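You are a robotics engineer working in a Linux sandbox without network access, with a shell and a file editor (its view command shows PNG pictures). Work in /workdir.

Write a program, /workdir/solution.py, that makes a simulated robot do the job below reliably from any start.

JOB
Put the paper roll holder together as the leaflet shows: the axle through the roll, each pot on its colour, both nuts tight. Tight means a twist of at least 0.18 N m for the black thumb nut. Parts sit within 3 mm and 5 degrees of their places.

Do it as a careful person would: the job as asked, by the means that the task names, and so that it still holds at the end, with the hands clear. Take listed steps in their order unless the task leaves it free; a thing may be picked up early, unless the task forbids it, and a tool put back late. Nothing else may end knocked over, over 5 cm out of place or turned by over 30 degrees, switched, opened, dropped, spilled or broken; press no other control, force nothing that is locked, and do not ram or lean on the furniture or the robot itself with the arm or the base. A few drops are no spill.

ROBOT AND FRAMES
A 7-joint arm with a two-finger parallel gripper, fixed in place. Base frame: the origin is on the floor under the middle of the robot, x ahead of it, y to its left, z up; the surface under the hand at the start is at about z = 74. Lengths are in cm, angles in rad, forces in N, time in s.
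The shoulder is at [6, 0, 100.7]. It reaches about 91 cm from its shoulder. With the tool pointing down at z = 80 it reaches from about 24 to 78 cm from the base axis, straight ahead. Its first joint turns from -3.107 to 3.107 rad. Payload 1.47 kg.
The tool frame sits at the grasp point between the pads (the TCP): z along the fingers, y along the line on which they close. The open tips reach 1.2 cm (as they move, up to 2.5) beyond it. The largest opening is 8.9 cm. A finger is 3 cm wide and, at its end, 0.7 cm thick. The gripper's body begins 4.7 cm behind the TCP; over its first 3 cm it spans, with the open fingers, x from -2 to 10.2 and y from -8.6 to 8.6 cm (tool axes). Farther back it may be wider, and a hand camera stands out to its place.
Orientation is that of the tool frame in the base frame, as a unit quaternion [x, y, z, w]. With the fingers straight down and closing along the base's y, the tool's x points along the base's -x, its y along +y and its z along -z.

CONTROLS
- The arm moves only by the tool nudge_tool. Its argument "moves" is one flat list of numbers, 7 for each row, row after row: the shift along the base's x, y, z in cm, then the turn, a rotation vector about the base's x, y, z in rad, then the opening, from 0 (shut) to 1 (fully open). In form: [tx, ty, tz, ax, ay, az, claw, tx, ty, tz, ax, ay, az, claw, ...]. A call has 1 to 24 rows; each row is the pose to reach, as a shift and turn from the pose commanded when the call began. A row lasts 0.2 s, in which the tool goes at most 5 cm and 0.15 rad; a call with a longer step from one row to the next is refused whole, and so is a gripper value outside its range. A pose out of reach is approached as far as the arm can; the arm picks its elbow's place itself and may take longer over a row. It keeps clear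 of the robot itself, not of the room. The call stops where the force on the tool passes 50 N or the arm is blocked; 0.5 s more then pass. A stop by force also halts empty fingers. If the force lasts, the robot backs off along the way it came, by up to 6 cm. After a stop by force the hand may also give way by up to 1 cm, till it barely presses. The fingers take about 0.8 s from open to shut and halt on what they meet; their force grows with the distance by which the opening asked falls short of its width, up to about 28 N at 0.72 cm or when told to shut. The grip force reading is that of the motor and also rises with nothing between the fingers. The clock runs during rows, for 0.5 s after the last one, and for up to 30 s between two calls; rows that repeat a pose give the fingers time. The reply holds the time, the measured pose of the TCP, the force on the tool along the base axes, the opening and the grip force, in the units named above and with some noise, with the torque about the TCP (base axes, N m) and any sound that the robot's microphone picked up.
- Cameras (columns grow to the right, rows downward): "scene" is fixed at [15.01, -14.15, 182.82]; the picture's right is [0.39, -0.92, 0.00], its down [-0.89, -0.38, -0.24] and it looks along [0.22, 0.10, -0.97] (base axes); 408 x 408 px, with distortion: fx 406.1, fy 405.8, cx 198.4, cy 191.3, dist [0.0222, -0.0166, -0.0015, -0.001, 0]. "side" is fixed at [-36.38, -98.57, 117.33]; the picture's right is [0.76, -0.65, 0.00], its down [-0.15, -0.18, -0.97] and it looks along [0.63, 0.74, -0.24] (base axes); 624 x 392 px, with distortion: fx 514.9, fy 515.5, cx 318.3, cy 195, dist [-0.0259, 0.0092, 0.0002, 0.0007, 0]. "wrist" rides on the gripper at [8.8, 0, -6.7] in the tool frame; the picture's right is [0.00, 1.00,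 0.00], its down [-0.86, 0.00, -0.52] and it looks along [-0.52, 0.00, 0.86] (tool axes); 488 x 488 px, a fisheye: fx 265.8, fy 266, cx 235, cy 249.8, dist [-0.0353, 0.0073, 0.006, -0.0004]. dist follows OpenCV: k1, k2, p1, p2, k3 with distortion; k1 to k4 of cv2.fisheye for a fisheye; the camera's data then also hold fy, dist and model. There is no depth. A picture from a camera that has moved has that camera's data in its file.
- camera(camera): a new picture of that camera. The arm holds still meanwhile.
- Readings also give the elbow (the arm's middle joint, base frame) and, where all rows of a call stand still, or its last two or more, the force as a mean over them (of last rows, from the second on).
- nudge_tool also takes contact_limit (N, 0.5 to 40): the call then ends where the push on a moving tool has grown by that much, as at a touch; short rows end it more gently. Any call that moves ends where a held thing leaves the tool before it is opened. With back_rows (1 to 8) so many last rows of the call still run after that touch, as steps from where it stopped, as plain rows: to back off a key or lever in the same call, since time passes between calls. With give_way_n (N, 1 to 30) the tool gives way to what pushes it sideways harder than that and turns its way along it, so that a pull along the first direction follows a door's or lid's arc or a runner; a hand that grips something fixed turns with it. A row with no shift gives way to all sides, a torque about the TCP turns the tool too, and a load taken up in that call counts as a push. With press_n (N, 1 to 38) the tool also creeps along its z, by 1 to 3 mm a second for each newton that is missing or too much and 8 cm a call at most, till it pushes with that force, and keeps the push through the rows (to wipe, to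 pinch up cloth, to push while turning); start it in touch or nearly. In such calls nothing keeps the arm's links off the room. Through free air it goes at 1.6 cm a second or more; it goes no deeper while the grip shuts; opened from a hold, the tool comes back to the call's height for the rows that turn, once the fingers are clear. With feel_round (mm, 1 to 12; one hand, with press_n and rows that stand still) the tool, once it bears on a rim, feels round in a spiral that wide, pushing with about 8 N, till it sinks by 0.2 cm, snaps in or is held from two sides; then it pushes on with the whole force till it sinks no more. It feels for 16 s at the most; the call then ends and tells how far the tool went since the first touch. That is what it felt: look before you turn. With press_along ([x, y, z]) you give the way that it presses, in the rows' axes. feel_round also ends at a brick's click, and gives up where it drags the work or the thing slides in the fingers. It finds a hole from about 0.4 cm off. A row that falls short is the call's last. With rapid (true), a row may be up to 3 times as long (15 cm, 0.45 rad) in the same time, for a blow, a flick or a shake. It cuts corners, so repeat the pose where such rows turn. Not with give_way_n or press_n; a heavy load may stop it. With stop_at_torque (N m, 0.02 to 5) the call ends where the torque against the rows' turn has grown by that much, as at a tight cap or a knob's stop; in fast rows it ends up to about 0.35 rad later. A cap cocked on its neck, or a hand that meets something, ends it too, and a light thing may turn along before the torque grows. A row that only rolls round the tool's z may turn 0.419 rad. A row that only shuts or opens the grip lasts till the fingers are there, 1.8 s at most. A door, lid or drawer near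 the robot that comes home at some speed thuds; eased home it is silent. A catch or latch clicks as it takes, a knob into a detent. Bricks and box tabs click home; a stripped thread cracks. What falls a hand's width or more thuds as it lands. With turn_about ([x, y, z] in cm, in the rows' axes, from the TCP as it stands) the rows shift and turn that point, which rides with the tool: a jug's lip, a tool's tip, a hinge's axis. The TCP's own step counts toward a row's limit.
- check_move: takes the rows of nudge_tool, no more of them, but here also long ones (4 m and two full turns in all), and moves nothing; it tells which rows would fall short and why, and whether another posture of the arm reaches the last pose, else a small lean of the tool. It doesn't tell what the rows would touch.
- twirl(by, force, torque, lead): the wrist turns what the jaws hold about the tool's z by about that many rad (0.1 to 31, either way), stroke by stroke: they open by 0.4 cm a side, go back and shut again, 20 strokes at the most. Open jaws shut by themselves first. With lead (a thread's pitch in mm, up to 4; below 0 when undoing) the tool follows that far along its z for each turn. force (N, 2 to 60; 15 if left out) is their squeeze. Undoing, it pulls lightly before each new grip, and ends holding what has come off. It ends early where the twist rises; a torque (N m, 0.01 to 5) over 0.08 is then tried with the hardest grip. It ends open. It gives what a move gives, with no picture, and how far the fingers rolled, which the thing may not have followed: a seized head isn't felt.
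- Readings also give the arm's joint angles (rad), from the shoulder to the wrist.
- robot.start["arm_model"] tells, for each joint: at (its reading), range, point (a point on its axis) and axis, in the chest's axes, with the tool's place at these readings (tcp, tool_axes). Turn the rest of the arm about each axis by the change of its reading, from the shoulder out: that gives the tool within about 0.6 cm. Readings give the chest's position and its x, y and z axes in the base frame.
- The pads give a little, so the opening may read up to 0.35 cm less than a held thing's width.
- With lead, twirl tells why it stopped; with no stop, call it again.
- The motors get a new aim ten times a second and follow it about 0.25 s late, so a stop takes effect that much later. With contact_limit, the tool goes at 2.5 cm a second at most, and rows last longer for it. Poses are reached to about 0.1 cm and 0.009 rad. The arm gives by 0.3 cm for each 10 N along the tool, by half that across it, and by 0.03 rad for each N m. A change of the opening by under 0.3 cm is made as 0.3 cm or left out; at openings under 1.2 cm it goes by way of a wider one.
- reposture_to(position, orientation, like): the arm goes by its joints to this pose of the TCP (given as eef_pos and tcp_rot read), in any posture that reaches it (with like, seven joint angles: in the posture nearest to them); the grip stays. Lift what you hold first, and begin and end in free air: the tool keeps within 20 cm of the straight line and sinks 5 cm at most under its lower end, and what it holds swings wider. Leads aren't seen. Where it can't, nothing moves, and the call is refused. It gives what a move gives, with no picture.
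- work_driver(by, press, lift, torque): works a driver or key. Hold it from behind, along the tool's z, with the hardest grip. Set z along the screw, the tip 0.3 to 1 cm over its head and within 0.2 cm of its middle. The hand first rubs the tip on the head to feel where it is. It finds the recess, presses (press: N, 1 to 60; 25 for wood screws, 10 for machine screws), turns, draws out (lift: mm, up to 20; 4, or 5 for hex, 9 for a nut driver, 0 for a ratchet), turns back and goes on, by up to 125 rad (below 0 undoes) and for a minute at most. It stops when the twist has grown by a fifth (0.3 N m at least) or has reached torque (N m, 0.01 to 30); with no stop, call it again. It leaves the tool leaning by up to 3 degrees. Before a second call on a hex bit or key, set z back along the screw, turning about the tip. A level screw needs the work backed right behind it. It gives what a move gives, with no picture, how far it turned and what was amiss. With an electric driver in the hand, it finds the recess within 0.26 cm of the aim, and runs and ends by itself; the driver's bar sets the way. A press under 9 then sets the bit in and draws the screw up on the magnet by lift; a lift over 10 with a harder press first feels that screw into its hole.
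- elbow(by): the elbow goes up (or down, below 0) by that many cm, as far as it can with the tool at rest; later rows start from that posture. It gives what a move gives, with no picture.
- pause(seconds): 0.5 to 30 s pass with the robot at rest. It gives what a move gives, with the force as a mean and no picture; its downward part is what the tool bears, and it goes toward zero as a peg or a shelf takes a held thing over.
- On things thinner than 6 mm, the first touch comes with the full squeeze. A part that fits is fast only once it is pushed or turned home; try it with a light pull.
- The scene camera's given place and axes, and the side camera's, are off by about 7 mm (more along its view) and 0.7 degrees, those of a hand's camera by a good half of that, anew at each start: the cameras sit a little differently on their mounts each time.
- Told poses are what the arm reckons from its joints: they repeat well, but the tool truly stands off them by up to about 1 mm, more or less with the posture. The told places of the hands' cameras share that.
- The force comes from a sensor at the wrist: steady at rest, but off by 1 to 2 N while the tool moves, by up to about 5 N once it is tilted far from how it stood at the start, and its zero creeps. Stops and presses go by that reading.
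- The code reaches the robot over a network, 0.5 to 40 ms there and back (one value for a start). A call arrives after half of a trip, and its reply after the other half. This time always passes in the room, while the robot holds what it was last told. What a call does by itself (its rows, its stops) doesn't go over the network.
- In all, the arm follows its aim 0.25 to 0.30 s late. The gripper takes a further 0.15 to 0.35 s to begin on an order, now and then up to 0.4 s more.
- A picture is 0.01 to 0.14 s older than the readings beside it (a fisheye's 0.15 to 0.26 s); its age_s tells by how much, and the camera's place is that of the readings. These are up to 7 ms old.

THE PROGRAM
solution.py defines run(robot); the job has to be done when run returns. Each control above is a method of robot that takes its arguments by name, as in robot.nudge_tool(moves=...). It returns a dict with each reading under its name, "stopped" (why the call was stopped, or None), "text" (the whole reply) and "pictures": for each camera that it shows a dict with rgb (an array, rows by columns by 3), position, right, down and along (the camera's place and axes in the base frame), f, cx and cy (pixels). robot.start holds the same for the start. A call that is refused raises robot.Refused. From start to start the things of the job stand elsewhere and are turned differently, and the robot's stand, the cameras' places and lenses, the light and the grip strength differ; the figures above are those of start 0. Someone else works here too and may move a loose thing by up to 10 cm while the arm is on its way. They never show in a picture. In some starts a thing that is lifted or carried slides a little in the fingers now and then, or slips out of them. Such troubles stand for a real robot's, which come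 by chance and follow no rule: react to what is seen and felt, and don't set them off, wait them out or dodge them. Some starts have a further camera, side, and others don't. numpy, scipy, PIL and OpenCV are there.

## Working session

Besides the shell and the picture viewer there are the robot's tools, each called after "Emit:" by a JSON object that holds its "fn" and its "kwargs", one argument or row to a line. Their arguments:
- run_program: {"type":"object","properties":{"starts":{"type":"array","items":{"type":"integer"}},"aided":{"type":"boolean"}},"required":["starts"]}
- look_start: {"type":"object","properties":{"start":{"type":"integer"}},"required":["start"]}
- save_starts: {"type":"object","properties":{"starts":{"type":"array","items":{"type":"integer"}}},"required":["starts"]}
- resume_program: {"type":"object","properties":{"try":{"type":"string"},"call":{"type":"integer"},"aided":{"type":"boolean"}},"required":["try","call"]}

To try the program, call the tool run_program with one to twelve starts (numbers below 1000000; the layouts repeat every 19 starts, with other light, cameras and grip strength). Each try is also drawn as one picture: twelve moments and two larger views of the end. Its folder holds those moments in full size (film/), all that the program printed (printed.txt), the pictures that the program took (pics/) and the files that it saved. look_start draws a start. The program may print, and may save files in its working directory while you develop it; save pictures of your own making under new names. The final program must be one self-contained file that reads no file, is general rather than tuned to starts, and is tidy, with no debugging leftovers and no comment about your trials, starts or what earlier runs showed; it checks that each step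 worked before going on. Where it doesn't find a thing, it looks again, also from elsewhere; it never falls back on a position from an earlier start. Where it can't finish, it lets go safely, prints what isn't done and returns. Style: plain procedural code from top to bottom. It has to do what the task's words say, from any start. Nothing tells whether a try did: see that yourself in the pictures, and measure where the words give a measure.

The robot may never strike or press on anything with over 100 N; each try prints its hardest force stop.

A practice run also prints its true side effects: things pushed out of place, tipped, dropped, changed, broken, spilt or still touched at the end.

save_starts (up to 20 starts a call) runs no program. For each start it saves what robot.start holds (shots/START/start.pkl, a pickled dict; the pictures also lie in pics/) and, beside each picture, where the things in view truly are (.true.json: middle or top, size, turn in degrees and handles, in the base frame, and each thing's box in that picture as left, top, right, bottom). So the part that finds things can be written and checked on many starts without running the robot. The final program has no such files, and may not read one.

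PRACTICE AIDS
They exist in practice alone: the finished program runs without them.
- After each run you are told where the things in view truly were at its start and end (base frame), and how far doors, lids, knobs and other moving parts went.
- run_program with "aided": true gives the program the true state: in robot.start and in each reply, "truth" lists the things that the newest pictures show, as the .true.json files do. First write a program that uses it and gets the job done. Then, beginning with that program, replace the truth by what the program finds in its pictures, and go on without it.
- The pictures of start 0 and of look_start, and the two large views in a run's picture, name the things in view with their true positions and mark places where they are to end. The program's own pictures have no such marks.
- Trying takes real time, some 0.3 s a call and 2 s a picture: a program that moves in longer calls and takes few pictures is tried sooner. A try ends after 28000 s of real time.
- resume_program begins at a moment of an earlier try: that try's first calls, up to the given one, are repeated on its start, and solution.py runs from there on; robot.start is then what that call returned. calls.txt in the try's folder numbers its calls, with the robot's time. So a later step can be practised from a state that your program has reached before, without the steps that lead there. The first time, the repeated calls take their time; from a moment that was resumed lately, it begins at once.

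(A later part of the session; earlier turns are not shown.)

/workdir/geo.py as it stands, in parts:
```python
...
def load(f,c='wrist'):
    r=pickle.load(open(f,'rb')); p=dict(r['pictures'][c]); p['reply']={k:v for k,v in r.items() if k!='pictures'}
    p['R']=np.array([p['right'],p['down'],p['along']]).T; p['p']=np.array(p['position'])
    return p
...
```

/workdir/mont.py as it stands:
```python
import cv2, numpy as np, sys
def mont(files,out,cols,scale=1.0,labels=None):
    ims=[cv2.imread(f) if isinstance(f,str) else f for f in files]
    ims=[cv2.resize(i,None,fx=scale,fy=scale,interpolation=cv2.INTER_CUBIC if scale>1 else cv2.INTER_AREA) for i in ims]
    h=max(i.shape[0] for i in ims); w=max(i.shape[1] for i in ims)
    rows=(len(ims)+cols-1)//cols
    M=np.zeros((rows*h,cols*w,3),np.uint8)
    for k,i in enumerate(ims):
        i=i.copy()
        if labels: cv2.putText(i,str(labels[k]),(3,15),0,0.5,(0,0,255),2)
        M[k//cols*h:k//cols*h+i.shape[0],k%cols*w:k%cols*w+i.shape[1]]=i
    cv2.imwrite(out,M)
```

View /workdir/v/a.png

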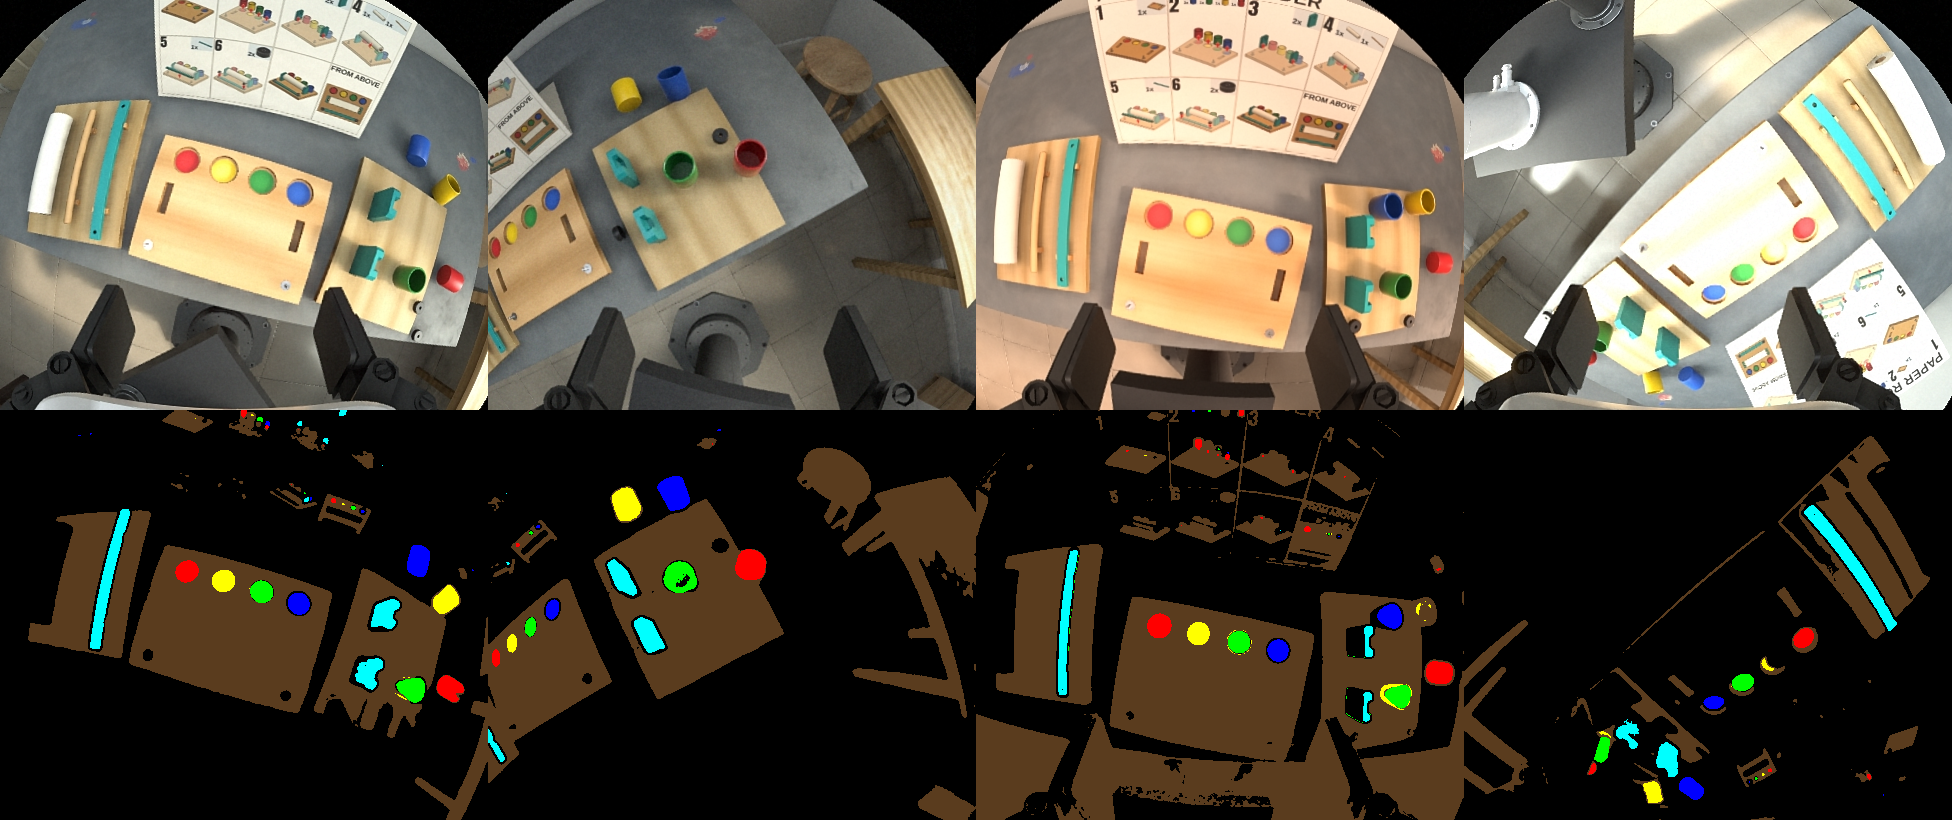

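```bash
cd /workdir; cat > col2.py <<'E'
from geo import *
from mont import *
import glob
H=[]
fs=['shots/%d/start.pkl'%s for s in range(19)]+sorted(glob.glob('runs/005_start*/sur1.pkl'))+sorted(glob.glob('runs/005_start*/obj10.pkl'))
acc=np.zeros((100,360))
for f in fs:
    p=load(f); im=cv2.GaussianBlur(p['rgb'].astype(np.float32),(0,0),0.7)[:400]
    w=np.ones(3)
    for t in(.3,.15):
        b=im/w; hi,lo=b.max(2),b.min(2); grey=((hi-lo)<t*hi)&(hi>50)&(hi<215)
        w=np.median(im[grey]/im[grey].mean(1,keepdims=True),0)
    print(f[:24],w,int(np.median(hi[grey])),end=' | ')
    hsv=cv2.cvtColor((im/w).astype(np.float32),cv2.COLOR_RGB2HSV); ok=hsv[...,2]>45
    h=np.histogram2d(hsv[...,1][ok]*100,(hsv[...,0][ok]+30)%360,[100,360],[[0,100],[0,360]])[0]; acc+=h
im=cv2.applyColorMap(np.clip(np.log1p(acc)*30,0,255).astype(np.uint8)[::-1],cv2.COLORMAP_TURBO); im=cv2.resize(im[:,:290],None,fx=5,fy=4,interpolation=0)
for h in range(-20,260,10): cv2.putText(im,str(h),((h+30)*5-8,12),0,.4,(255,255,255),1); cv2.line(im,((h+30)*5,15),((h+30)*5,400),(90,90,90),1)
for s in range(10,100,10): cv2.putText(im,str(s),(0,400-4*s),0,.4,(255,255,255),1); cv2.line(im,(0,400-4*s),(1450,400-4*s),(90,90,90),1)
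cv2.imwrite('v/a.png',im)
E
python3 col2.py
```

```text
shots/0/start.pkl [1.059 1.004 0.94 ] 174 | shots/1/start.pkl [1.143 0.99  0.868] 132 | shots/2/start.pkl [1.065 1.002 0.932] 128 | shots/3/start.pkl [1.01  1.021 0.97 ] 153 | shots/4/start.pkl [0.982 1.016 1.003] 111 | shots/5/start.pkl [1.016 1.008 0.981] 148 | shots/6/start.pkl [0.976 1.01  1.018] 137 | shots/7/start.pkl [0.977 1.005 1.022] 126 | shots/8/start.pkl [1.042 1.    0.959] 128 | shots/9/start.pkl [0.993 0.994 1.005] 123 | shots/10/start.pkl [0.992 0.987 1.024] 148 | shots/11/start.pkl [1.004 1.018 0.981] 144 | shots/12/start.pkl [0.995 1.015 0.992] 127 | shots/13/start.pkl [1.031 1.014 0.959] 126 | shots/14/start.pkl [0.992 1.    1.008] 171 | shots/15/start.pkl [1.035 1.003 0.967] 133 | shots/16/start.pkl [1.115 0.994 0.894] 116 | shots/17/start.pkl [1.028 1.    0.976] 129 | shots/18/start.pkl [1.003 1.015 0.987] 130 | runs/005_start0/sur1.pkl [1.03  1.004 0.968] 123 | runs/005_start1/sur1.pkl [1.125 0.99  0.885] 125 | runs/005_start11/sur1.pk [0.984 1.021 1.   ] 110 | runs/005_start12/sur1.pk [0.984 1.015 1.005] 135 | runs/005_start16/sur1.pk [1.099 0.991 0.912] 113 | runs/005_start8/sur1.pkl [1.017 1.002 0.98 ] 115 | runs/005_start1/obj10.pk [1.107 0.993 0.901] 115 | runs/005_start16/obj10.p [1.111 0.989 0.901] 104 | runs/005_start8/obj10.pk [1.005 1.002 0.993] 105 | 
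```

View /workdir/v/a.png

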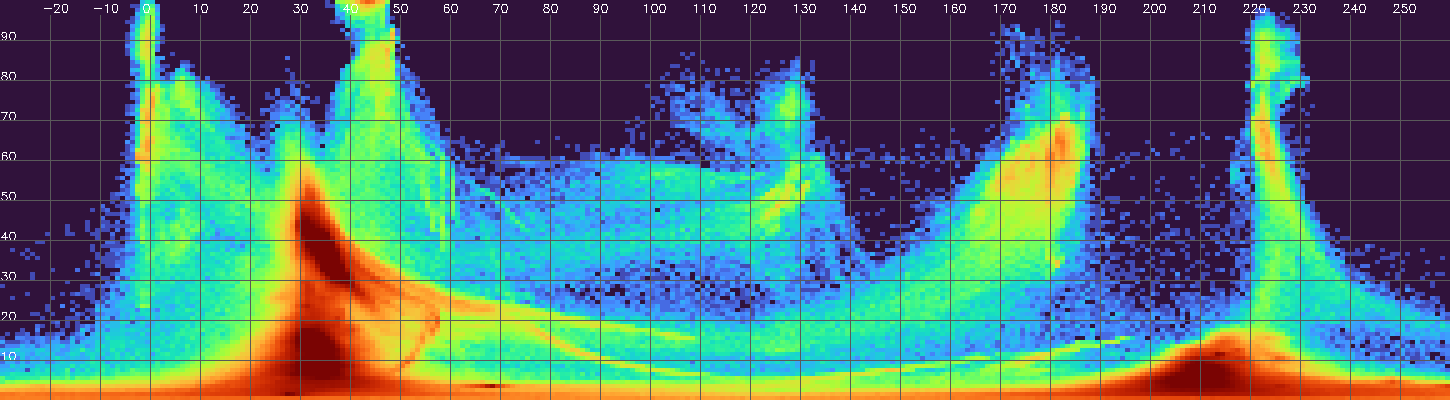

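```bash
cd /workdir; ls; cat geo.py; cat kin.py; cat explib.py; cat meas.py
```

```text
col.py
col2.py
e1.py
e2.py
e3.py
e4.py
explib.py
geo.py
kin.py
m1.py
m2.py
m3.py
m4.py
meas.py
mont.py
pics
runs
shots
solution.py
start0
v
import numpy as np, cv2, pickle, json
from scipy.spatial.transform import Rotation as Rot
np.set_printoptions(precision=3,suppress=True,linewidth=200)
def load(f,c='wrist'):
    r=pickle.load(open(f,'rb')); p=dict(r['pictures'][c]); p['reply']={k:v for k,v in r.items() if k!='pictures'}
    p['R']=np.array([p['right'],p['down'],p['along']]).T; p['p']=np.array(p['position'])
    return p
def fix(p,x):
    q=dict(p); q['p']=p['p']+p['R']@x[:3]; q['R']=p['R']@Rot.from_rotvec(x[3:6]).as_matrix()
    if len(x)>6: q['f']=p['f']*(1+x[6]); q['fy']=p['fy']*(1+x[6])
    if len(x)>7: q['cx']=p['cx']+x[7]; q['cy']=p['cy']+x[8]
    return q
def proj(p,X):
    c=(np.asarray(X,float)-p['p'])@p['R']; k=p['dist']
    if p['model']=='fisheye':
        r=np.hypot(c[...,0],c[...,1])+1e-12; t=np.arctan2(r,c[...,2]); t2=t*t
        s=t*(1+t2*(k[0]+t2*(k[1]+t2*(k[2]+t2*k[3]))))/r
        x,y=c[...,0]*s,c[...,1]*s
    else:
        a,b=c[...,0]/c[...,2],c[...,1]/c[...,2]; r2=a*a+b*b; s=1+r2*(k[0]+r2*(k[1]+r2*k[4]))
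        x=a*s+2*k[2]*a*b+k[3]*(r2+2*a*a); y=b*s+k[2]*(r2+2*b*b)+2*k[3]*a*b
    return np.stack([p['f']*x+p['cx'],p['fy']*y+p['cy']],-1)
def ray(p,uv):
    uv=np.asarray(uv,float); x=(uv[...,0]-p['cx'])/p['f']; y=(uv[...,1]-p['cy'])/p['fy']; k=p['dist']
    if p['model']=='fisheye':
        d=np.hypot(x,y)+1e-12; t=d.copy()
        for _ in range(8): t2=t*t; t=d/(1+t2*(k[0]+t2*(k[1]+t2*(k[2]+t2*k[3]))))
        c=np.stack([x/d*np.sin(t),y/d*np.sin(t),np.cos(t)],-1)
    else:
        a,b=x,y
        for _ in range(6):
            r2=a*a+b*b; s=1+r2*(k[0]+r2*(k[1]+r2*k[4]))
            a,b=(x-2*k[2]*a*b-k[3]*(r2+2*a*a))/s,(y-k[2]*(r2+2*b*b)-2*k[3]*a*b)/s
        c=np.stack([a,b,np.ones_like(a)],-1); c/=np.linalg.norm(c,axis=-1,keepdims=True)
    return c@p['R'].T
def hit(p,uv,z):
    d=ray(p,uv); return p['p']+d*((z-p['p'][2])/d[...,2])[...,None]
def Rz(a): return Rot.from_rotvec([0,0,a]).as_matrix()
def rect(p,o,ex,ey,xr,yr,s=20,grid=1):
    xs=np.arange(xr[0],xr[1],1/s); ys=np.arange(yr[1],yr[0],-1/s)
    X=np.asarray(o)+xs[None,:,None]*np.asarray(ex)+ys[:,None,None]*np.asarray(ey)
    uv=proj(p,X).astype(np.float32)
    im=cv2.remap(p['rgb'][...,::-1].copy(),uv[...,0],uv[...,1],cv2.INTER_CUBIC)
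    if grid:
        for x in np.arange(np.ceil(xr[0]),xr[1],grid):
            for y in np.arange(np.ceil(yr[0]),yr[1],grid):
                cv2.circle(im,(int(round((x-xr[0])*s)),int(round((yr[1]-y)*s))),1,(0,0,255) if x==0 or y==0 else (255,0,0),-1)
            cv2.putText(im,'%g'%x,(int((x-xr[0])*s)-5,10),0,0.35,(0,0,0),1)
        for y in np.arange(np.ceil(yr[0]),yr[1],grid): cv2.putText(im,'%g'%y,(0,int((yr[1]-y)*s)+4),0,0.35,(0,0,0),1)
    return im
def rodr(v):
    a=np.linalg.norm(v)
    if a<1e-12: return np.eye(3)
    x,y,z=np.asarray(v)/a; K=np.array([[0,-z,y],[z,0,-x],[-y,x,0]])
    return np.eye(3)+np.sin(a)*K+(1-np.cos(a))*K@K
def fk(q):
    m=S['arm']; R=np.array(S['start']['chest axes']).T; t=np.array(S['start']['chest position']); P=[];A=[]
    for i in range(7):
        p=R@m['point'][i]+t; a=R@m['axis'][i]; a/=np.linalg.norm(a); Ri=rodr(a*(q[i]-m['at'][i])); R=Ri@R; t=Ri@(t-p)+p; P.append(p);A.append(a)
    return np.array(P),np.array(A),R@m['tcp']+t,R@np.array(m['tool_axes']).T
def ik(p,R):
    w=np.array(p)-15*R[:,2]; b=np.arctan2(w[1],w[0]-6); yaw=np.arctan2(R[0,1],-R[1,1])
    q=np.array([b,0,0,2,0,1.1,(b-yaw+np.pi)%(2*np.pi)-np.pi])
    for _ in range(50):
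        P,A,tp,tR=fk(q); e=np.r_[(p-tp)/30,Rot.from_matrix(R@tR.T).as_rotvec()]
        if np.abs(e).max()<1e-3: q[6]=(q[6]+np.pi)%(2*np.pi)-np.pi; return q
        J=np.vstack([np.cross(A,tp-P).T/30,A.T]); J[:,2]=0
        d=np.linalg.solve(J.T@J+1e-3*np.eye(7),J.T@e); q+=d*min(1,0.4/np.abs(d).max())
def hop(p,R):
    q=ik(np.array(p,float),R)
    if q is None or abs(q[6])>3.04: print('no ik',p,q); return False
    try: repost(p,R,[float(x) for x in q])
    except S['robot'].Refused as e: print('refused',e); return False
    return True
def snap(name,cam='wrist'):
    r=S['robot'].camera(camera=cam); d=dict(r); d.update({k:v for k,v in S['r'].items() if k not in d})
    pickle.dump(d,open(name+'.pkl','wb'))
    return r['pictures'][cam]
def thing(n,k=0): return [t for t in S['truth'] if n in t['name']][k]
def init(robot):
    S['robot']=robot; S['r']=robot.start; S['claw']=1.0; S['start']=robot.start; S['arm']=robot.start['arm_model']; S['truth']=robot.start.get('truth')
def Rz(a): return rodr([0,0,a])
def visit(n,t,yaw,d,tilt=0,high=101):
    p,R=lookat(t,yaw,d,tilt); p0,R0=pose()
    if p0[2]<high-1: go([p0[0],p0[1],high])
    if not hop([p[0],p[1],max(high,p[2])],R): return
    r=go(p,R,hold=1); print(n,p,r['eef_pos'],r['joint angles'],r['stopped']); snap(n)
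import numpy as np, cv2, pickle, time
from scipy.spatial.transform import Rotation as Rot
np.set_printoptions(precision=3,suppress=True,linewidth=200)
S={}
def pose(r=None):
    r=r or S['r']
    return np.array(r['eef_pos'],float), Rot.from_quat(r['tcp_rot']).as_matrix()
def down(yaw,tilt=0.0):
    # tool x heading = yaw; tilt>0 swings fingers toward tool x
    c,s=np.cos(yaw),np.sin(yaw)
    R=np.array([[c,s,0],[s,-c,0],[0,0,-1.]])
    return R@Rot.from_rotvec([0,tilt,0]).as_matrix()
def go(p,R=None,claw=None,step=4.0,astep=0.14,hold=0,**kw):
    p0,R0=pose()
    R=R0 if R is None else R
    claw=S['claw'] if claw is None else claw
    S['claw']=claw
    d=np.array(p,float)-p0; w=Rot.from_matrix(R@R0.T).as_rotvec()
    n=int(max(1,np.ceil(np.linalg.norm(d)/step),np.ceil(np.linalg.norm(w)/astep)))
    if n+hold>24:
        k=22/n
        go(p0+d*k,Rot.from_rotvec(w*k).as_matrix()@R0,claw,step,astep,**kw)
        return go(p,R,claw,step,astep,hold,**kw)
    rows=[]
    for i in list(range(1,n+1))+[n]*hold: rows+=list(d*i/n)+list(w*i/n)+[claw]
    r=S['robot'].nudge_tool(moves=[float(x) for x in rows],**kw); S['r']=r
    return r
def repost(p,R,like=None):
    kw={} if like is None else {'like':like}
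    r=S['robot'].reposture_to(position=[float(x) for x in p],orientation=[float(x) for x in Rot.from_matrix(R).as_quat()],**kw); S['r']=r
    return r
def snap(name,cam='wrist'):
    r=S['robot'].camera(camera=cam)
    d={k:v for k,v in r.items()}
    pickle.dump(d,open(name+'.pkl','wb'))
    return r['pictures'][cam]
def lookat(t,yaw,dist,tilt=0.0):
    R=down(yaw,tilt)
    cam=np.array(t)-dist*(R@np.array([-0.515,0,0.857]))
    return cam-R@np.array([8.8,0,-6.7]),R
def init(robot):
    S['robot']=robot; S['r']=robot.start; S['claw']=1.0
from geo import *
from scipy.optimize import least_squares
from scipy.ndimage import map_coordinates
def circ(c,r,n=48,u=(1,0,0),v=(0,1,0)):
    a=np.linspace(0,2*np.pi,n,endpoint=False); u=np.array(u,float); v=np.array(v,float)
    return np.array(c)+r*(np.cos(a)[:,None]*u+np.sin(a)[:,None]*v), -np.sin(a)[:,None]*u+np.cos(a)[:,None]*v
def seg(a,b,n=12):
    a=np.array(a,float);b=np.array(b,float); t=(np.arange(n)+.7)/(n+.4)
    return a+t[:,None]*(b-a), np.tile((b-a)/np.linalg.norm(b-a),(n,1))
def rectangle(cx,cy,z,w,l,n=12):
    P=[(cx-w/2,cy-l/2,z),(cx+w/2,cy-l/2,z),(cx+w/2,cy+l/2,z),(cx-w/2,cy+l/2,z)]
    return [seg(P[i],P[(i+1)%4],n) for i in range(4)]
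def cat(L): return np.vstack([l[0] for l in L]),np.vstack([l[1] for l in L])
def usable(p,uv):
    if 'm' not in p:
        m=np.zeros((488,488),np.uint8); cv2.circle(m,(235,250),255,1,-1); m[:4]=0;m[:,:4]=0;m[:,-4:]=0; m[400:]=0
        d=(cv2.GaussianBlur(p['rgb'].max(2),(0,0),2)<75); d[:275]=0
        n,l,st,_=cv2.connectedComponentsWithStats(d.astype(np.uint8)); big=np.isin(l,[i for i in range(1,n) if st[i,4]>1500])
        m[cv2.dilate(big.astype(np.uint8),np.ones((11,11)))>0]=0; p['m']=m
    i=np.clip(np.round(uv).astype(int),0,487); return p['m'][i[:,1],i[:,0]]>0
def findedge(p,X,T,reach):
    uv=proj(p,X); t=proj(p,X+0.01*T)-uv; t/=np.linalg.norm(t,axis=1,keepdims=True)+1e-12; n=np.stack([t[:,1],-t[:,0]],1)
    s=np.arange(-reach-1,reach+1.01,.25); im=cv2.GaussianBlur(p['rgb'].astype(np.float32),(0,0),0.6)
    prof=0
    for o in(-1,0,1):
        g=(uv[:,None]+s[None,:,None]*n[:,None]+o*t[:,None]).astype(np.float32); prof=prof+cv2.remap(im,g[...,0],g[...,1],cv2.INTER_CUBIC)/3
    G=np.linalg.norm(prof[:,6:]-prof[:,:-6],axis=2); ss=s[3:-3]
    pk=np.zeros_like(G); pk[:,1:-1]=G[:,1:-1]*(G[:,1:-1]>=G[:,:-2])*(G[:,1:-1]>=G[:,2:])
    k=np.argmax(pk*np.exp(-(ss/reach)**2),1); k=np.clip(k,1,len(ss)-2); i=np.arange(len(k))
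    a,b,c=G[i,k-1],G[i,k],G[i,k+1]; off=ss[k]+.25*np.clip(.5*(a-c)/(a-2*b+c-1e-9),-1,1)
    ok=(pk[i,k]>12)&usable(p,uv)
    return uv+off[:,None]*n,n,ok
def solve(views,model,P,free,reaches,cal=None,perview=0.04,calfree=0,quiet=False):
    cal=np.zeros(9) if cal is None else cal.copy(); dv=np.zeros((len(views),3))
    def cam(k,cal,dv):
        q=fix(views[k],cal); q['p']=q['p']+dv[k]; return q
    for reach in reaches:
        obs=[]
        for k in range(len(views)):
            usable(views[k],np.zeros((1,2))); q=cam(k,cal,dv); X,T,vis=model(P,q['p']); uv,n,ok=findedge(q,X,T,reach); obs.append((uv,n,ok&vis))
        def unpack(x):
            Q=dict(P); Q.update(zip(free,x)); c=cal.copy(); c[:calfree]=x[len(free):len(free)+calfree]
            return Q,c,x[len(free)+calfree:].reshape(-1,3)
        def res(x):
            Q,c,d=unpack(x); out=[]
            for k,(uv,n,ok) in enumerate(obs):
                q=cam(k,c,d); X=model(Q,q['p'])[0]; r=((proj(q,X[ok])-uv[ok])*n[ok]).sum(1); sc=max(.3,reach/4)
                out.append(np.sign(r)*sc*np.sqrt(np.log1p((r/sc)**2)))
            return np.concatenate(out+[d.ravel()/perview])
        o=least_squares(res,np.r_[[P[f] for f in free],cal[:calfree],dv.ravel()],max_nfev=5,x_scale='jac'); P,cal,dv=unpack(o.x)
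    if not quiet: print('med',np.median(np.abs(o.fun)),'n',len(o.fun),{f:round(float(P[f]),3) for f in free}); print('cal',cal, 'dv rms',dv.std(0))
    return P,cal,dv,[cam(k,cal,dv) for k in range(len(views))]
def draw(q,model,P,s=3,pad=15):
    X,T,vis=model(P,q['p']); uv=proj(q,X[vis]); uv=uv[usable(q,uv)]
    x0,y0=np.maximum(uv.min(0)-pad,0).astype(int); x1,y1=(uv.max(0)+pad).astype(int)
    im=cv2.resize(q['rgb'][y0:y1,x0:x1,::-1],None,fx=s,fy=s,interpolation=cv2.INTER_CUBIC)
    for u in ((uv-[x0,y0]+.5)*s-.5): cv2.circle(im,(int(round(u[0])),int(round(u[1]))),1,(255,0,255),-1)
    return im
def basemodel(P,cp):
    R=Rz(P['yaw']); o=np.array([P['x'],P['y'],P['z']]); c=(cp-o)@R
    L=rectangle(0,0,0,P['L'],P['W'],30); vis=[np.ones(120,bool)]
    for x in(-P['a2'],-P['a1'],P['a1'],P['a2']):
        L.append(circ((x,P['py'],0),P['rr'])); vis.append(np.ones(48,bool))
        d=circ((x,P['py'],-P['dd']),P['dr']); L.append(d); h=d[0]+(c-d[0])*P['dd']/(c[2]+P['dd'])
        vis.append(np.hypot(h[:,0]-x,h[:,1]-P['py'])<P['rr']-.15)
    for s in(-1,1):
        L+=rectangle(s*P['sx'],P['sy'],0,P['sw'],P['sl']); vis.append(np.ones(48,bool))
        L.append(circ((s*P['tx'],P['ty'],P['wz']),P['wr'],24)); vis.append(np.ones(24,bool))
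    X,T=cat(L); return X@R.T+o,T@R.T,np.concatenate(vis)
```

```bash
cd /workdir; ls shots/0 shots/0/pics; python3 -c "
import json
d=json.load(open('shots/0/pics/000_scene.true.json'))
print(json.dumps(d)[:6000])
"
```

```text
shots/0:
pics
start.pkl

shots/0/pics:
000_scene.json
000_scene.png
000_scene.true.json
000_side.json
000_side.png
000_side.true.json
000_wrist.json
000_wrist.png
000_wrist.true.json
{"time_s": 0.0, "things": [{"name": "roll holder base", "centre": [41.5, 14.2, 76.1], "size": [32.0, 23.0, 4.3], "yaw": -2.0, "tilt": 0, "foot_top_z": [74.0, 78.3], "box": [78, 99, 201, 235]}, {"name": "slotted holder cheek", "centre": [35.0, -14.5, 78.9], "size": [1.6, 5.6, 8.6], "yaw": -91.0, "tilt": 0, "foot_top_z": [74.6, 83.2], "box": [219, 211, 235, 237]}, {"name": "slotted holder cheek", "centre": [46.0, -14.8, 78.9], "size": [1.6, 5.6, 8.6], "yaw": -91.0, "tilt": 0, "foot_top_z": [74.6, 83.2], "box": [235, 173, 252, 201]}, {"name": "green crayon pot", "centre": [32.8, -23.1, 78.6], "size": [5.0, 5.0, 5.6], "yaw": 158.0, "tilt": 0, "foot_top_z": [75.8, 81.4], "box": [243, 234, 265, 256]}, {"name": "red crayon pot", "centre": [40.4, -26.3, 78.6], "size": [5.0, 5.0, 5.6], "yaw": -16.0, "tilt": 0, "foot_top_z": [75.8, 81.4], "box": [264, 212, 288, 234]}, {"name": "blue crayon pot", "centre": [53.9, -31.4, 78.6], "size": [5.0, 5.0, 5.6], "yaw": -171.0, "tilt": 0, "foot_top_z": [75.8, 81.4], "box": [300, 173, 325, 196]}, {"name": "yellow crayon pot", "centre": [61.1, -15.5, 76.5], "size": [5.0, 5.0, 5.6], "yaw": -93.0, "tilt": 90, "foot_top_z": [73.7, 79.2], "box": [252, 129, 276, 155]}, {"name": "drawing paper roll", "centre": [41.0, 49.8, 78.0], "size": [21.0, 5.6, 5.6], "yaw": -7.0, "tilt": 0, "foot_top_z": [75.2, 80.8], "box": [10, 78, 50, 145]}, {"name": "wooden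 roll axle", "centre": [40.0, 41.7, 77.6], "size": [23.8, 1.6, 1.6], "yaw": -7.0, "tilt": 0, "foot_top_z": [76.8, 78.4], "box": [19, 94, 71, 158]}, {"name": "paper guide bar", "centre": [39.2, 34.7, 77.1], "size": [28.0, 2.2, 1.0], "yaw": -7.0, "tilt": 0, "foot_top_z": [76.6, 77.6], "box": [51, 99, 98, 161]}, {"name": "black thumb nut", "centre": [27.1, -12.1, 76.4], "size": [2.8, 2.8, 1.3], "yaw": -133.0, "tilt": 0, "foot_top_z": [75.8, 77.1], "box": [200, 244, 211, 256]}, {"name": "black thumb nut", "centre": [40.8, -38.8, 74.6], "size": [2.8, 2.8, 1.3], "yaw": -48.0, "tilt": 180, "foot_top_z": [74.0, 75.3], "box": [312, 237, 323, 248]}, {"name": "paper roll board", "centre": [40.1, 42.7, 75.6], "size": [25.0, 30.0, 3.3], "yaw": -97.0, "tilt": 0, "foot_top_z": [74.0, 77.3], "box": [5, 68, 112, 173]}]}
```

View /workdir/start0/pics/000_scene.png

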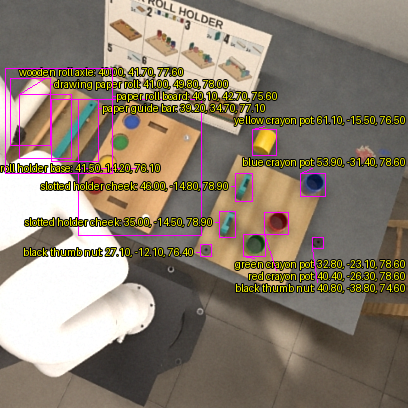

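```bash
cd /workdir; cat > lay.py <<'E'
import json,glob,pickle,numpy as np
for s in range(19):
    d={}
    for f in sorted(glob.glob(f'shots/{s}/pics/*.true.json')):
        for t in json.load(open(f))['things']: d[(t['name'],tuple(t['centre']))]=t
    st=pickle.load(open(f'shots/{s}/start.pkl','rb'))
    print(s,list(st['pictures']),np.round(st['eef_pos'],0))
    print('   ',' | '.join('%s %.0f,%.0f,%.1f y%d t%d'%(t['name'].replace('crayon ','').replace('slotted holder ','').replace('black thumb ','').replace('roll holder ','').replace('paper ','').replace('wooden roll ','').replace('drawing ',''),*t['centre'],t['yaw'],t['tilt']) for t in d.values()))
E
python3 lay.py; python3 - <<'E'
import cv2,sys
sys.path.insert(0,'/workdir')
from mont import mont
import inspect; print(inspect.getsource(mont))
E
```

```text
0 ['scene', 'wrist', 'side'] [ 31.  39. 100.]
    base 42,14,76.1 y-2 t0 | cheek 35,-14,78.9 y-91 t0 | cheek 46,-15,78.9 y-91 t0 | green pot 33,-23,78.6 y158 t0 | red pot 40,-26,78.6 y-16 t0 | blue pot 54,-31,78.6 y-171 t0 | yellow pot 61,-16,76.5 y-93 t90 | roll 41,50,78.0 y-7 t0 | axle 40,42,77.6 y-7 t0 | guide bar 39,35,77.1 y-7 t0 | nut 27,-12,76.4 y-133 t0 | nut 41,-39,74.6 y-48 t180 | roll board 40,43,75.6 y-97 t0
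1 ['scene', 'wrist', 'side'] [ 43. -32. 103.]
    base 42,3,76.1 y-97 t0 | cheek 40,-24,78.9 y-84 t0 | cheek 51,-23,78.9 y-84 t0 | green pot 42,-34,78.6 y-19 t0 | red pot 47,-50,76.5 y-179 t90 | blue pot 57,-30,78.6 y-170 t0 | yellow pot 59,-40,78.6 y-82 t0 | roll 51,45,78.0 y1 t0 | axle 51,37,77.6 y1 t0 | guide bar 51,30,77.1 y1 t0 | nut 33,-26,76.4 y116 t0 | nut 34,-42,76.4 y-58 t0 | holder parts board 46,-31,74.9 y-84 t0
2 ['scene', 'wrist', 'side'] [46.  5. 99.]
    base 32,46,76.1 y53 t0 | cheek 47,22,78.9 y-46 t0 | cheek 55,30,78.9 y-46 t0 | green pot 45,37,76.5 y45 t90 | red pot 59,12,78.6 y62 t0 | blue pot 64,30,78.6 y169 t0 | yellow pot 68,22,78.6 y-34 t0 | roll 8,74,78.0 y46 t0 | axle 14,69,77.6 y46 t0 | guide bar 19,64,77.1 y46 t0 | nut 48,15,76.4 y-73 t0 | nut 53,2,76.4 y-78 t0 | holder parts board 56,21,74.9 y-46 t0
3 ['scene', 'wrist', 'side'] [ 44.  31. 104.]
    base 46,11,76.1 y-91 t0 | cheek 36,-16,78.9 y-92 t0 | cheek 48,-17,78.9 y-92 t0 | green pot 40,-23,78.6 y-7 t0 | red pot 42,-36,78.6 y-121 t0 | blue pot 52,-23,78.6 y7 t0 | yellow pot 51,-34,78.6 y14 t0 | roll 43,51,78.0 y1 t0 | axle 43,43,77.6 y1 t0 | guide bar 43,36,77.1 y1 t0 | nut 26,-11,75.5 y53 t59 | nut 29,-19,76.4 y-46 t0 | roll board 43,44,75.6 y-89 t0 | leaflet 70,10,87.3 y-93 t0
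4 ['scene', 'wrist', 'side'] [ 43.  26. 103.]
    base 26,42,76.1 y133 t0 | cheek 43,20,78.9 y-40 t0 | cheek 50,28,78.9 y-40 t0 | green pot 58,-4,76.5 y-131 t90 | red pot 61,12,78.6 y138 t0 | blue pot 52,37,78.6 y143 t0 | yellow pot 71,26,77.5 y-7 t26 | roll 0,75,78.0 y41 t0 | axle 6,69,77.6 y41 t0 | guide bar 10,64,77.1 y41 t0 | nut 45,6,76.4 y-74 t0 | nut 44,15,76.4 y-139 t0 | holder parts board 52,19,74.9 y-40 t0 | leaflet 52,60,87.3 y-43 t0
5 ['scene', 'wrist', 'side'] [ 42. -32. 108.]
    base 43,7,76.1 y88 t0 | cheek 41,-19,78.9 y-85 t0 | cheek 52,-18,78.9 y-85 t0 | green pot 49,-24,78.6 y26 t0 | red pot 36,-27,78.6 y95 t0 | blue pot 62,-33,78.6 y46 t0 | yellow pot 54,-33,78.6 y-85 t0 | roll 45,50,78.0 y8 t0 | axle 46,42,77.6 y8 t0 | guide bar 48,35,77.1 y8 t0 | nut 37,-34,76.4 y-54 t0 | nut 28,-37,74.6 y-31 t180 | holder parts board 46,-26,74.9 y-85 t0
6 ['scene', 'wrist', 'side'] [ 40. -35. 106.]
    base 43,-3,76.1 y82 t0 | cheek 40,-30,78.9 y-94 t0 | cheek 51,-31,78.9 y-94 t0 | green pot 32,-30,78.6 y134 t0 | red pot 30,-43,78.6 y165 t0 | blue pot 66,-36,76.5 y-86 t90 | yellow pot 66,-55,76.5 y-126 t90 | roll 48,39,78.0 y-4 t0 | axle 47,31,77.6 y-4 t0 | guide bar 47,24,77.1 y-4 t0 | nut 50,-36,76.4 y-21 t0 | nut 31,-49,76.4 y75 t0 | holder parts board 45,-38,74.9 y-94 t0
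7 ['scene', 'wrist', 'side'] [ 45. -28. 108.]
    base 46,14,76.1 y-86 t0 | cheek 39,-16,78.9 y-90 t0 | cheek 50,-16,78.9 y-90 t0 | green pot 31,-24,78.6 y-5 t0 | red pot 48,-43,76.5 y5 t90 | blue pot 67,-34,76.5 y92 t90 | yellow pot 66,-17,76.5 y-84 t91 | roll 48,54,78.0 y-3 t0 | axle 48,46,77.6 y-3 t0 | guide bar 47,39,77.1 y-3 t0 | nut 38,-35,76.4 y-112 t0 | nut 50,-28,76.4 y-91 t0 | holder parts board 44,-23,74.9 y-90 t0
8 ['scene', 'wrist', 'side'] [ 29. -23. 101.]
    base 50,13,76.1 y-96 t0 | cheek 42,-13,78.9 y-95 t0 | cheek 53,-14,78.9 y-95 t0 | green pot 33,-21,78.6 y-17 t0 | red pot 43,-29,78.6 y-95 t0 | blue pot 58,-22,78.6 y-10 t0 | yellow pot 54,-34,78.6 y45 t0 | roll 45,56,78.0 y7 t0 | axle 46,48,77.6 y7 t0 | guide bar 47,40,77.1 y7 t0 | nut 29,-33,75.4 y177 t57 | nut 31,-10,75.4 y76 t90 | holder parts board 46,-21,74.9 y-95 t0
9 ['scene', 'wrist', 'side'] [ 29.  38. 100.]
    base 41,14,76.1 y-90 t0 | cheek 36,-11,78.9 y-91 t0 | cheek 46,-11,78.9 y-91 t0 | green pot 26,-12,78.6 y-49 t0 | red pot 38,-23,78.6 y137 t0 | blue pot 49,-17,78.6 y4 t0 | yellow pot 52,-26,78.6 y150 t0 | roll 41,53,78.0 y-5 t0 | axle 40,45,77.6 y-5 t0 | guide bar 40,38,77.1 y-5 t0 | nut 32,-17,76.4 y-91 t0 | nut 34,-6,76.4 y-101 t0 | roll board 41,46,75.6 y-95 t0
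10 ['scene', 'wrist', 'side'] [ 14.  38. 106.]
    base 30,42,76.1 y46 t0 | cheek 41,22,78.9 y-44 t0 | cheek 49,30,78.9 y-44 t0 | green pot 36,16,78.6 y16 t0 | red pot 53,25,78.6 y133 t0 | blue pot 57,34,78.6 y103 t0 | yellow pot 70,23,78.6 y15 t0 | roll -3,77,78.0 y36 t0 | axle 2,70,77.6 y36 t0 | guide bar 6,65,77.1 y36 t0 | nut 40,27,76.4 y-135 t0 | nut 50,16,76.4 y102 t0
11 ['scene', 'wrist', 'side'] [ 17.  32. 108.]
    base 30,39,76.1 y-47 t0 | cheek 46,20,78.9 y-52 t0 | cheek 55,27,78.9 y-52 t0 | green pot 54,11,78.6 y117 t0 | red pot 66,2,76.5 y-143 t91 | blue pot 73,32,76.5 y-56 t90 | yellow pot 74,21,77.5 y-132 t25 | roll 3,69,78.0 y50 t0 | axle 10,64,77.6 y50 t0 | guide bar 15,59,77.1 y50 t0 | nut 55,3,76.4 y150 t0 | nut 53,-5,74.6 y19 t180
12 ['scene', 'wrist', 'side'] [ 29.  35. 104.]
    base 32,50,76.1 y-46 t0 | cheek 45,24,78.9 y-46 t0 | cheek 53,32,78.9 y-46 t0 | green pot 55,22,78.6 y-30 t0 | red pot 60,12,78.6 y-8 t0 | blue pot 72,29,77.5 y151 t26 | yellow pot 68,39,76.5 y130 t90 | roll 2,76,78.0 y52 t0 | axle 9,71,77.6 y52 t0 | guide bar 14,67,77.1 y52 t0 | nut 63,18,76.4 y139 t0 | nut 42,30,75.4 y-132 t90 | holder parts board 54,22,74.9 y-46 t0
13 ['scene', 'wrist', 'side'] [ 37. -27. 109.]
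    base 42,2,76.1 y-97 t0 | cheek 42,-22,78.9 y-90 t0 | cheek 53,-22,78.9 y-90 t0 | green pot 50,-34,78.6 y10 t0 | red pot 34,-41,78.6 y77 t0 | blue pot 69,-29,76.5 y-88 t90 | yellow pot 60,-40,78.6 y20 t0 | roll 48,42,78.0 y-3 t0 | axle 48,34,77.6 y-3 t0 | guide bar 48,27,77.1 y-3 t0 | nut 32,-26,76.4 y139 t0 | nut 32,-20,76.4 y101 t0 | holder parts board 47,-29,74.9 y-90 t0
14 ['scene', 'wrist', 'side'] [ 44.   2. 100.]
    base 44,-1,76.1 y-91 t0 | cheek 40,-31,78.9 y-92 t0 | cheek 51,-31,78.9 y-92 t0 | green pot 45,-42,78.6 y160 t0 | red pot 41,-51,78.6 y-53 t0 | blue pot 56,-40,78.6 y-173 t0 | yellow pot 58,-49,78.6 y-24 t0 | roll 48,38,78.0 y-7 t0 | axle 47,30,77.6 y-7 t0 | guide bar 46,24,77.1 y-7 t0 | nut 42,-25,75.4 y-2 t90 | nut 34,-33,76.4 y-150 t0 | leaflet 75,2,87.3 y-90 t0 | roll board 47,31,75.6 y-97 t0
15 ['scene', 'wrist', 'side'] [ 34. -31. 103.]
    base 48,4,76.1 y-85 t0 | cheek 42,-22,78.9 y-91 t0 | cheek 53,-22,78.9 y-91 t0 | green pot 44,-29,78.6 y-91 t0 | red pot 35,-30,78.6 y-90 t0 | blue pot 60,-24,78.6 y-173 t0 | yellow pot 58,-37,78.6 y-117 t0 | roll 46,44,78.0 y4 t0 | axle 47,36,77.6 y4 t0 | guide bar 48,29,77.1 y4 t0 | nut 52,-14,74.6 y167 t180 | nut 33,-18,76.4 y-123 t0 | holder parts board 47,-29,74.9 y-91 t0
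16 ['scene', 'wrist', 'side'] [ 34.  36. 102.]
    base 44,13,76.1 y85 t0 | cheek 42,-15,78.9 y-85 t0 | cheek 53,-14,78.9 y-85 t0 | green pot 45,-22,78.6 y-85 t0 | red pot 47,-33,78.6 y-59 t0 | blue pot 69,-16,76.5 y-68 t90 | yellow pot 66,-31,77.5 y21 t26 | roll 48,56,78.0 y-9 t0 | axle 46,48,77.6 y-9 t0 | guide bar 45,42,77.1 y-9 t0 | nut 54,-20,76.4 y134 t0 | nut 38,-28,76.4 y-69 t0 | roll board 46,49,75.6 y-99 t0
17 ['scene', 'wrist', 'side'] [ 22.  29. 109.]
    base 38,47,76.1 y-46 t0 | cheek 49,21,78.9 y-41 t0 | cheek 56,30,78.9 y-41 t0 | green pot 56,20,78.6 y177 t0 | red pot 68,2,76.5 y50 t90 | blue pot 61,36,78.6 y16 t0 | yellow pot 70,30,78.6 y73 t0 | roll 6,72,78.0 y51 t0 | axle 13,67,77.6 y51 t0 | guide bar 18,62,77.1 y51 t0 | nut 47,14,76.4 y59 t0 | nut 57,-1,75.4 y-13 t90
18 ['scene', 'wrist', 'side'] [ 32.  28. 103.]
    base 30,41,76.1 y45 t0 | cheek 44,19,78.9 y-37 t0 | cheek 50,28,78.9 y-37 t0 | green pot 52,20,78.6 y-65 t0 | red pot 66,4,76.5 y55 t90 | blue pot 55,36,78.6 y152 t0 | yellow pot 74,16,76.5 y-131 t90 | roll 5,67,78.0 y41 t0 | axle 11,61,77.6 y41 t0 | guide bar 15,56,77.1 y41 t0 | nut 40,11,76.4 y48 t0 | nut 45,9,76.4 y135 t0 | holder parts board 53,19,74.9 y-37 t0 | leaflet 53,60,87.3 y-45 t0
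def mont(files,out,cols,scale=1.0,labels=None):
    ims=[cv2.imread(f) if isinstance(f,str) else f for f in files]
    ims=[cv2.resize(i,None,fx=scale,fy=scale,interpolation=cv2.INTER_CUBIC if scale>1 else cv2.INTER_AREA) for i in ims]
    h=max(i.shape[0] for i in ims); w=max(i.shape[1] for i in ims)
    rows=(len(ims)+cols-1)//cols
    M=np.zeros((rows*h,cols*w,3),np.uint8)
    for k,i in enumerate(ims):
        i=i.copy()
        if labels: cv2.putText(i,str(labels[k]),(3,15),0,0.5,(0,0,255),2)
        M[k//cols*h:k//cols*h+i.shape[0],k%cols*w:k%cols*w+i.shape[1]]=i
    cv2.imwrite(out,M)
```

```bash
cd /workdir; ls runs/005_start8 runs/005_start12 | head -60; python3 - <<'E'
from geo import *
from mont import mont
L=[load(f'runs/005_start12/{n}.pkl')['rgb'][...,::-1] for n in ['sur0','sur1','sur2','cal0','cal1','cal2']]
mont(L,'v/a.png',3)
E
```

```text
runs/005_start12:
cal0.pkl
cal1.pkl
cal2.pkl
cal3.pkl
calls.txt
film
film.png
obj00.pkl
obj20.pkl
obj40.pkl
obj50.pkl
obj51.pkl
pics
printed.txt
scene.pkl
solution.py
sur0.pkl
sur1.pkl
sur2.pkl

runs/005_start8:
cal0.pkl
cal1.pkl
cal2.pkl
cal3.pkl
calls.txt
film
film.png
obj00.pkl
obj10.pkl
obj20.pkl
obj30.pkl
obj40.pkl
obj41.pkl
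obj50.pkl
obj51.pkl
pics
printed.txt
scene.pkl
solution.py
sur1.pkl
sur2.pkl
```

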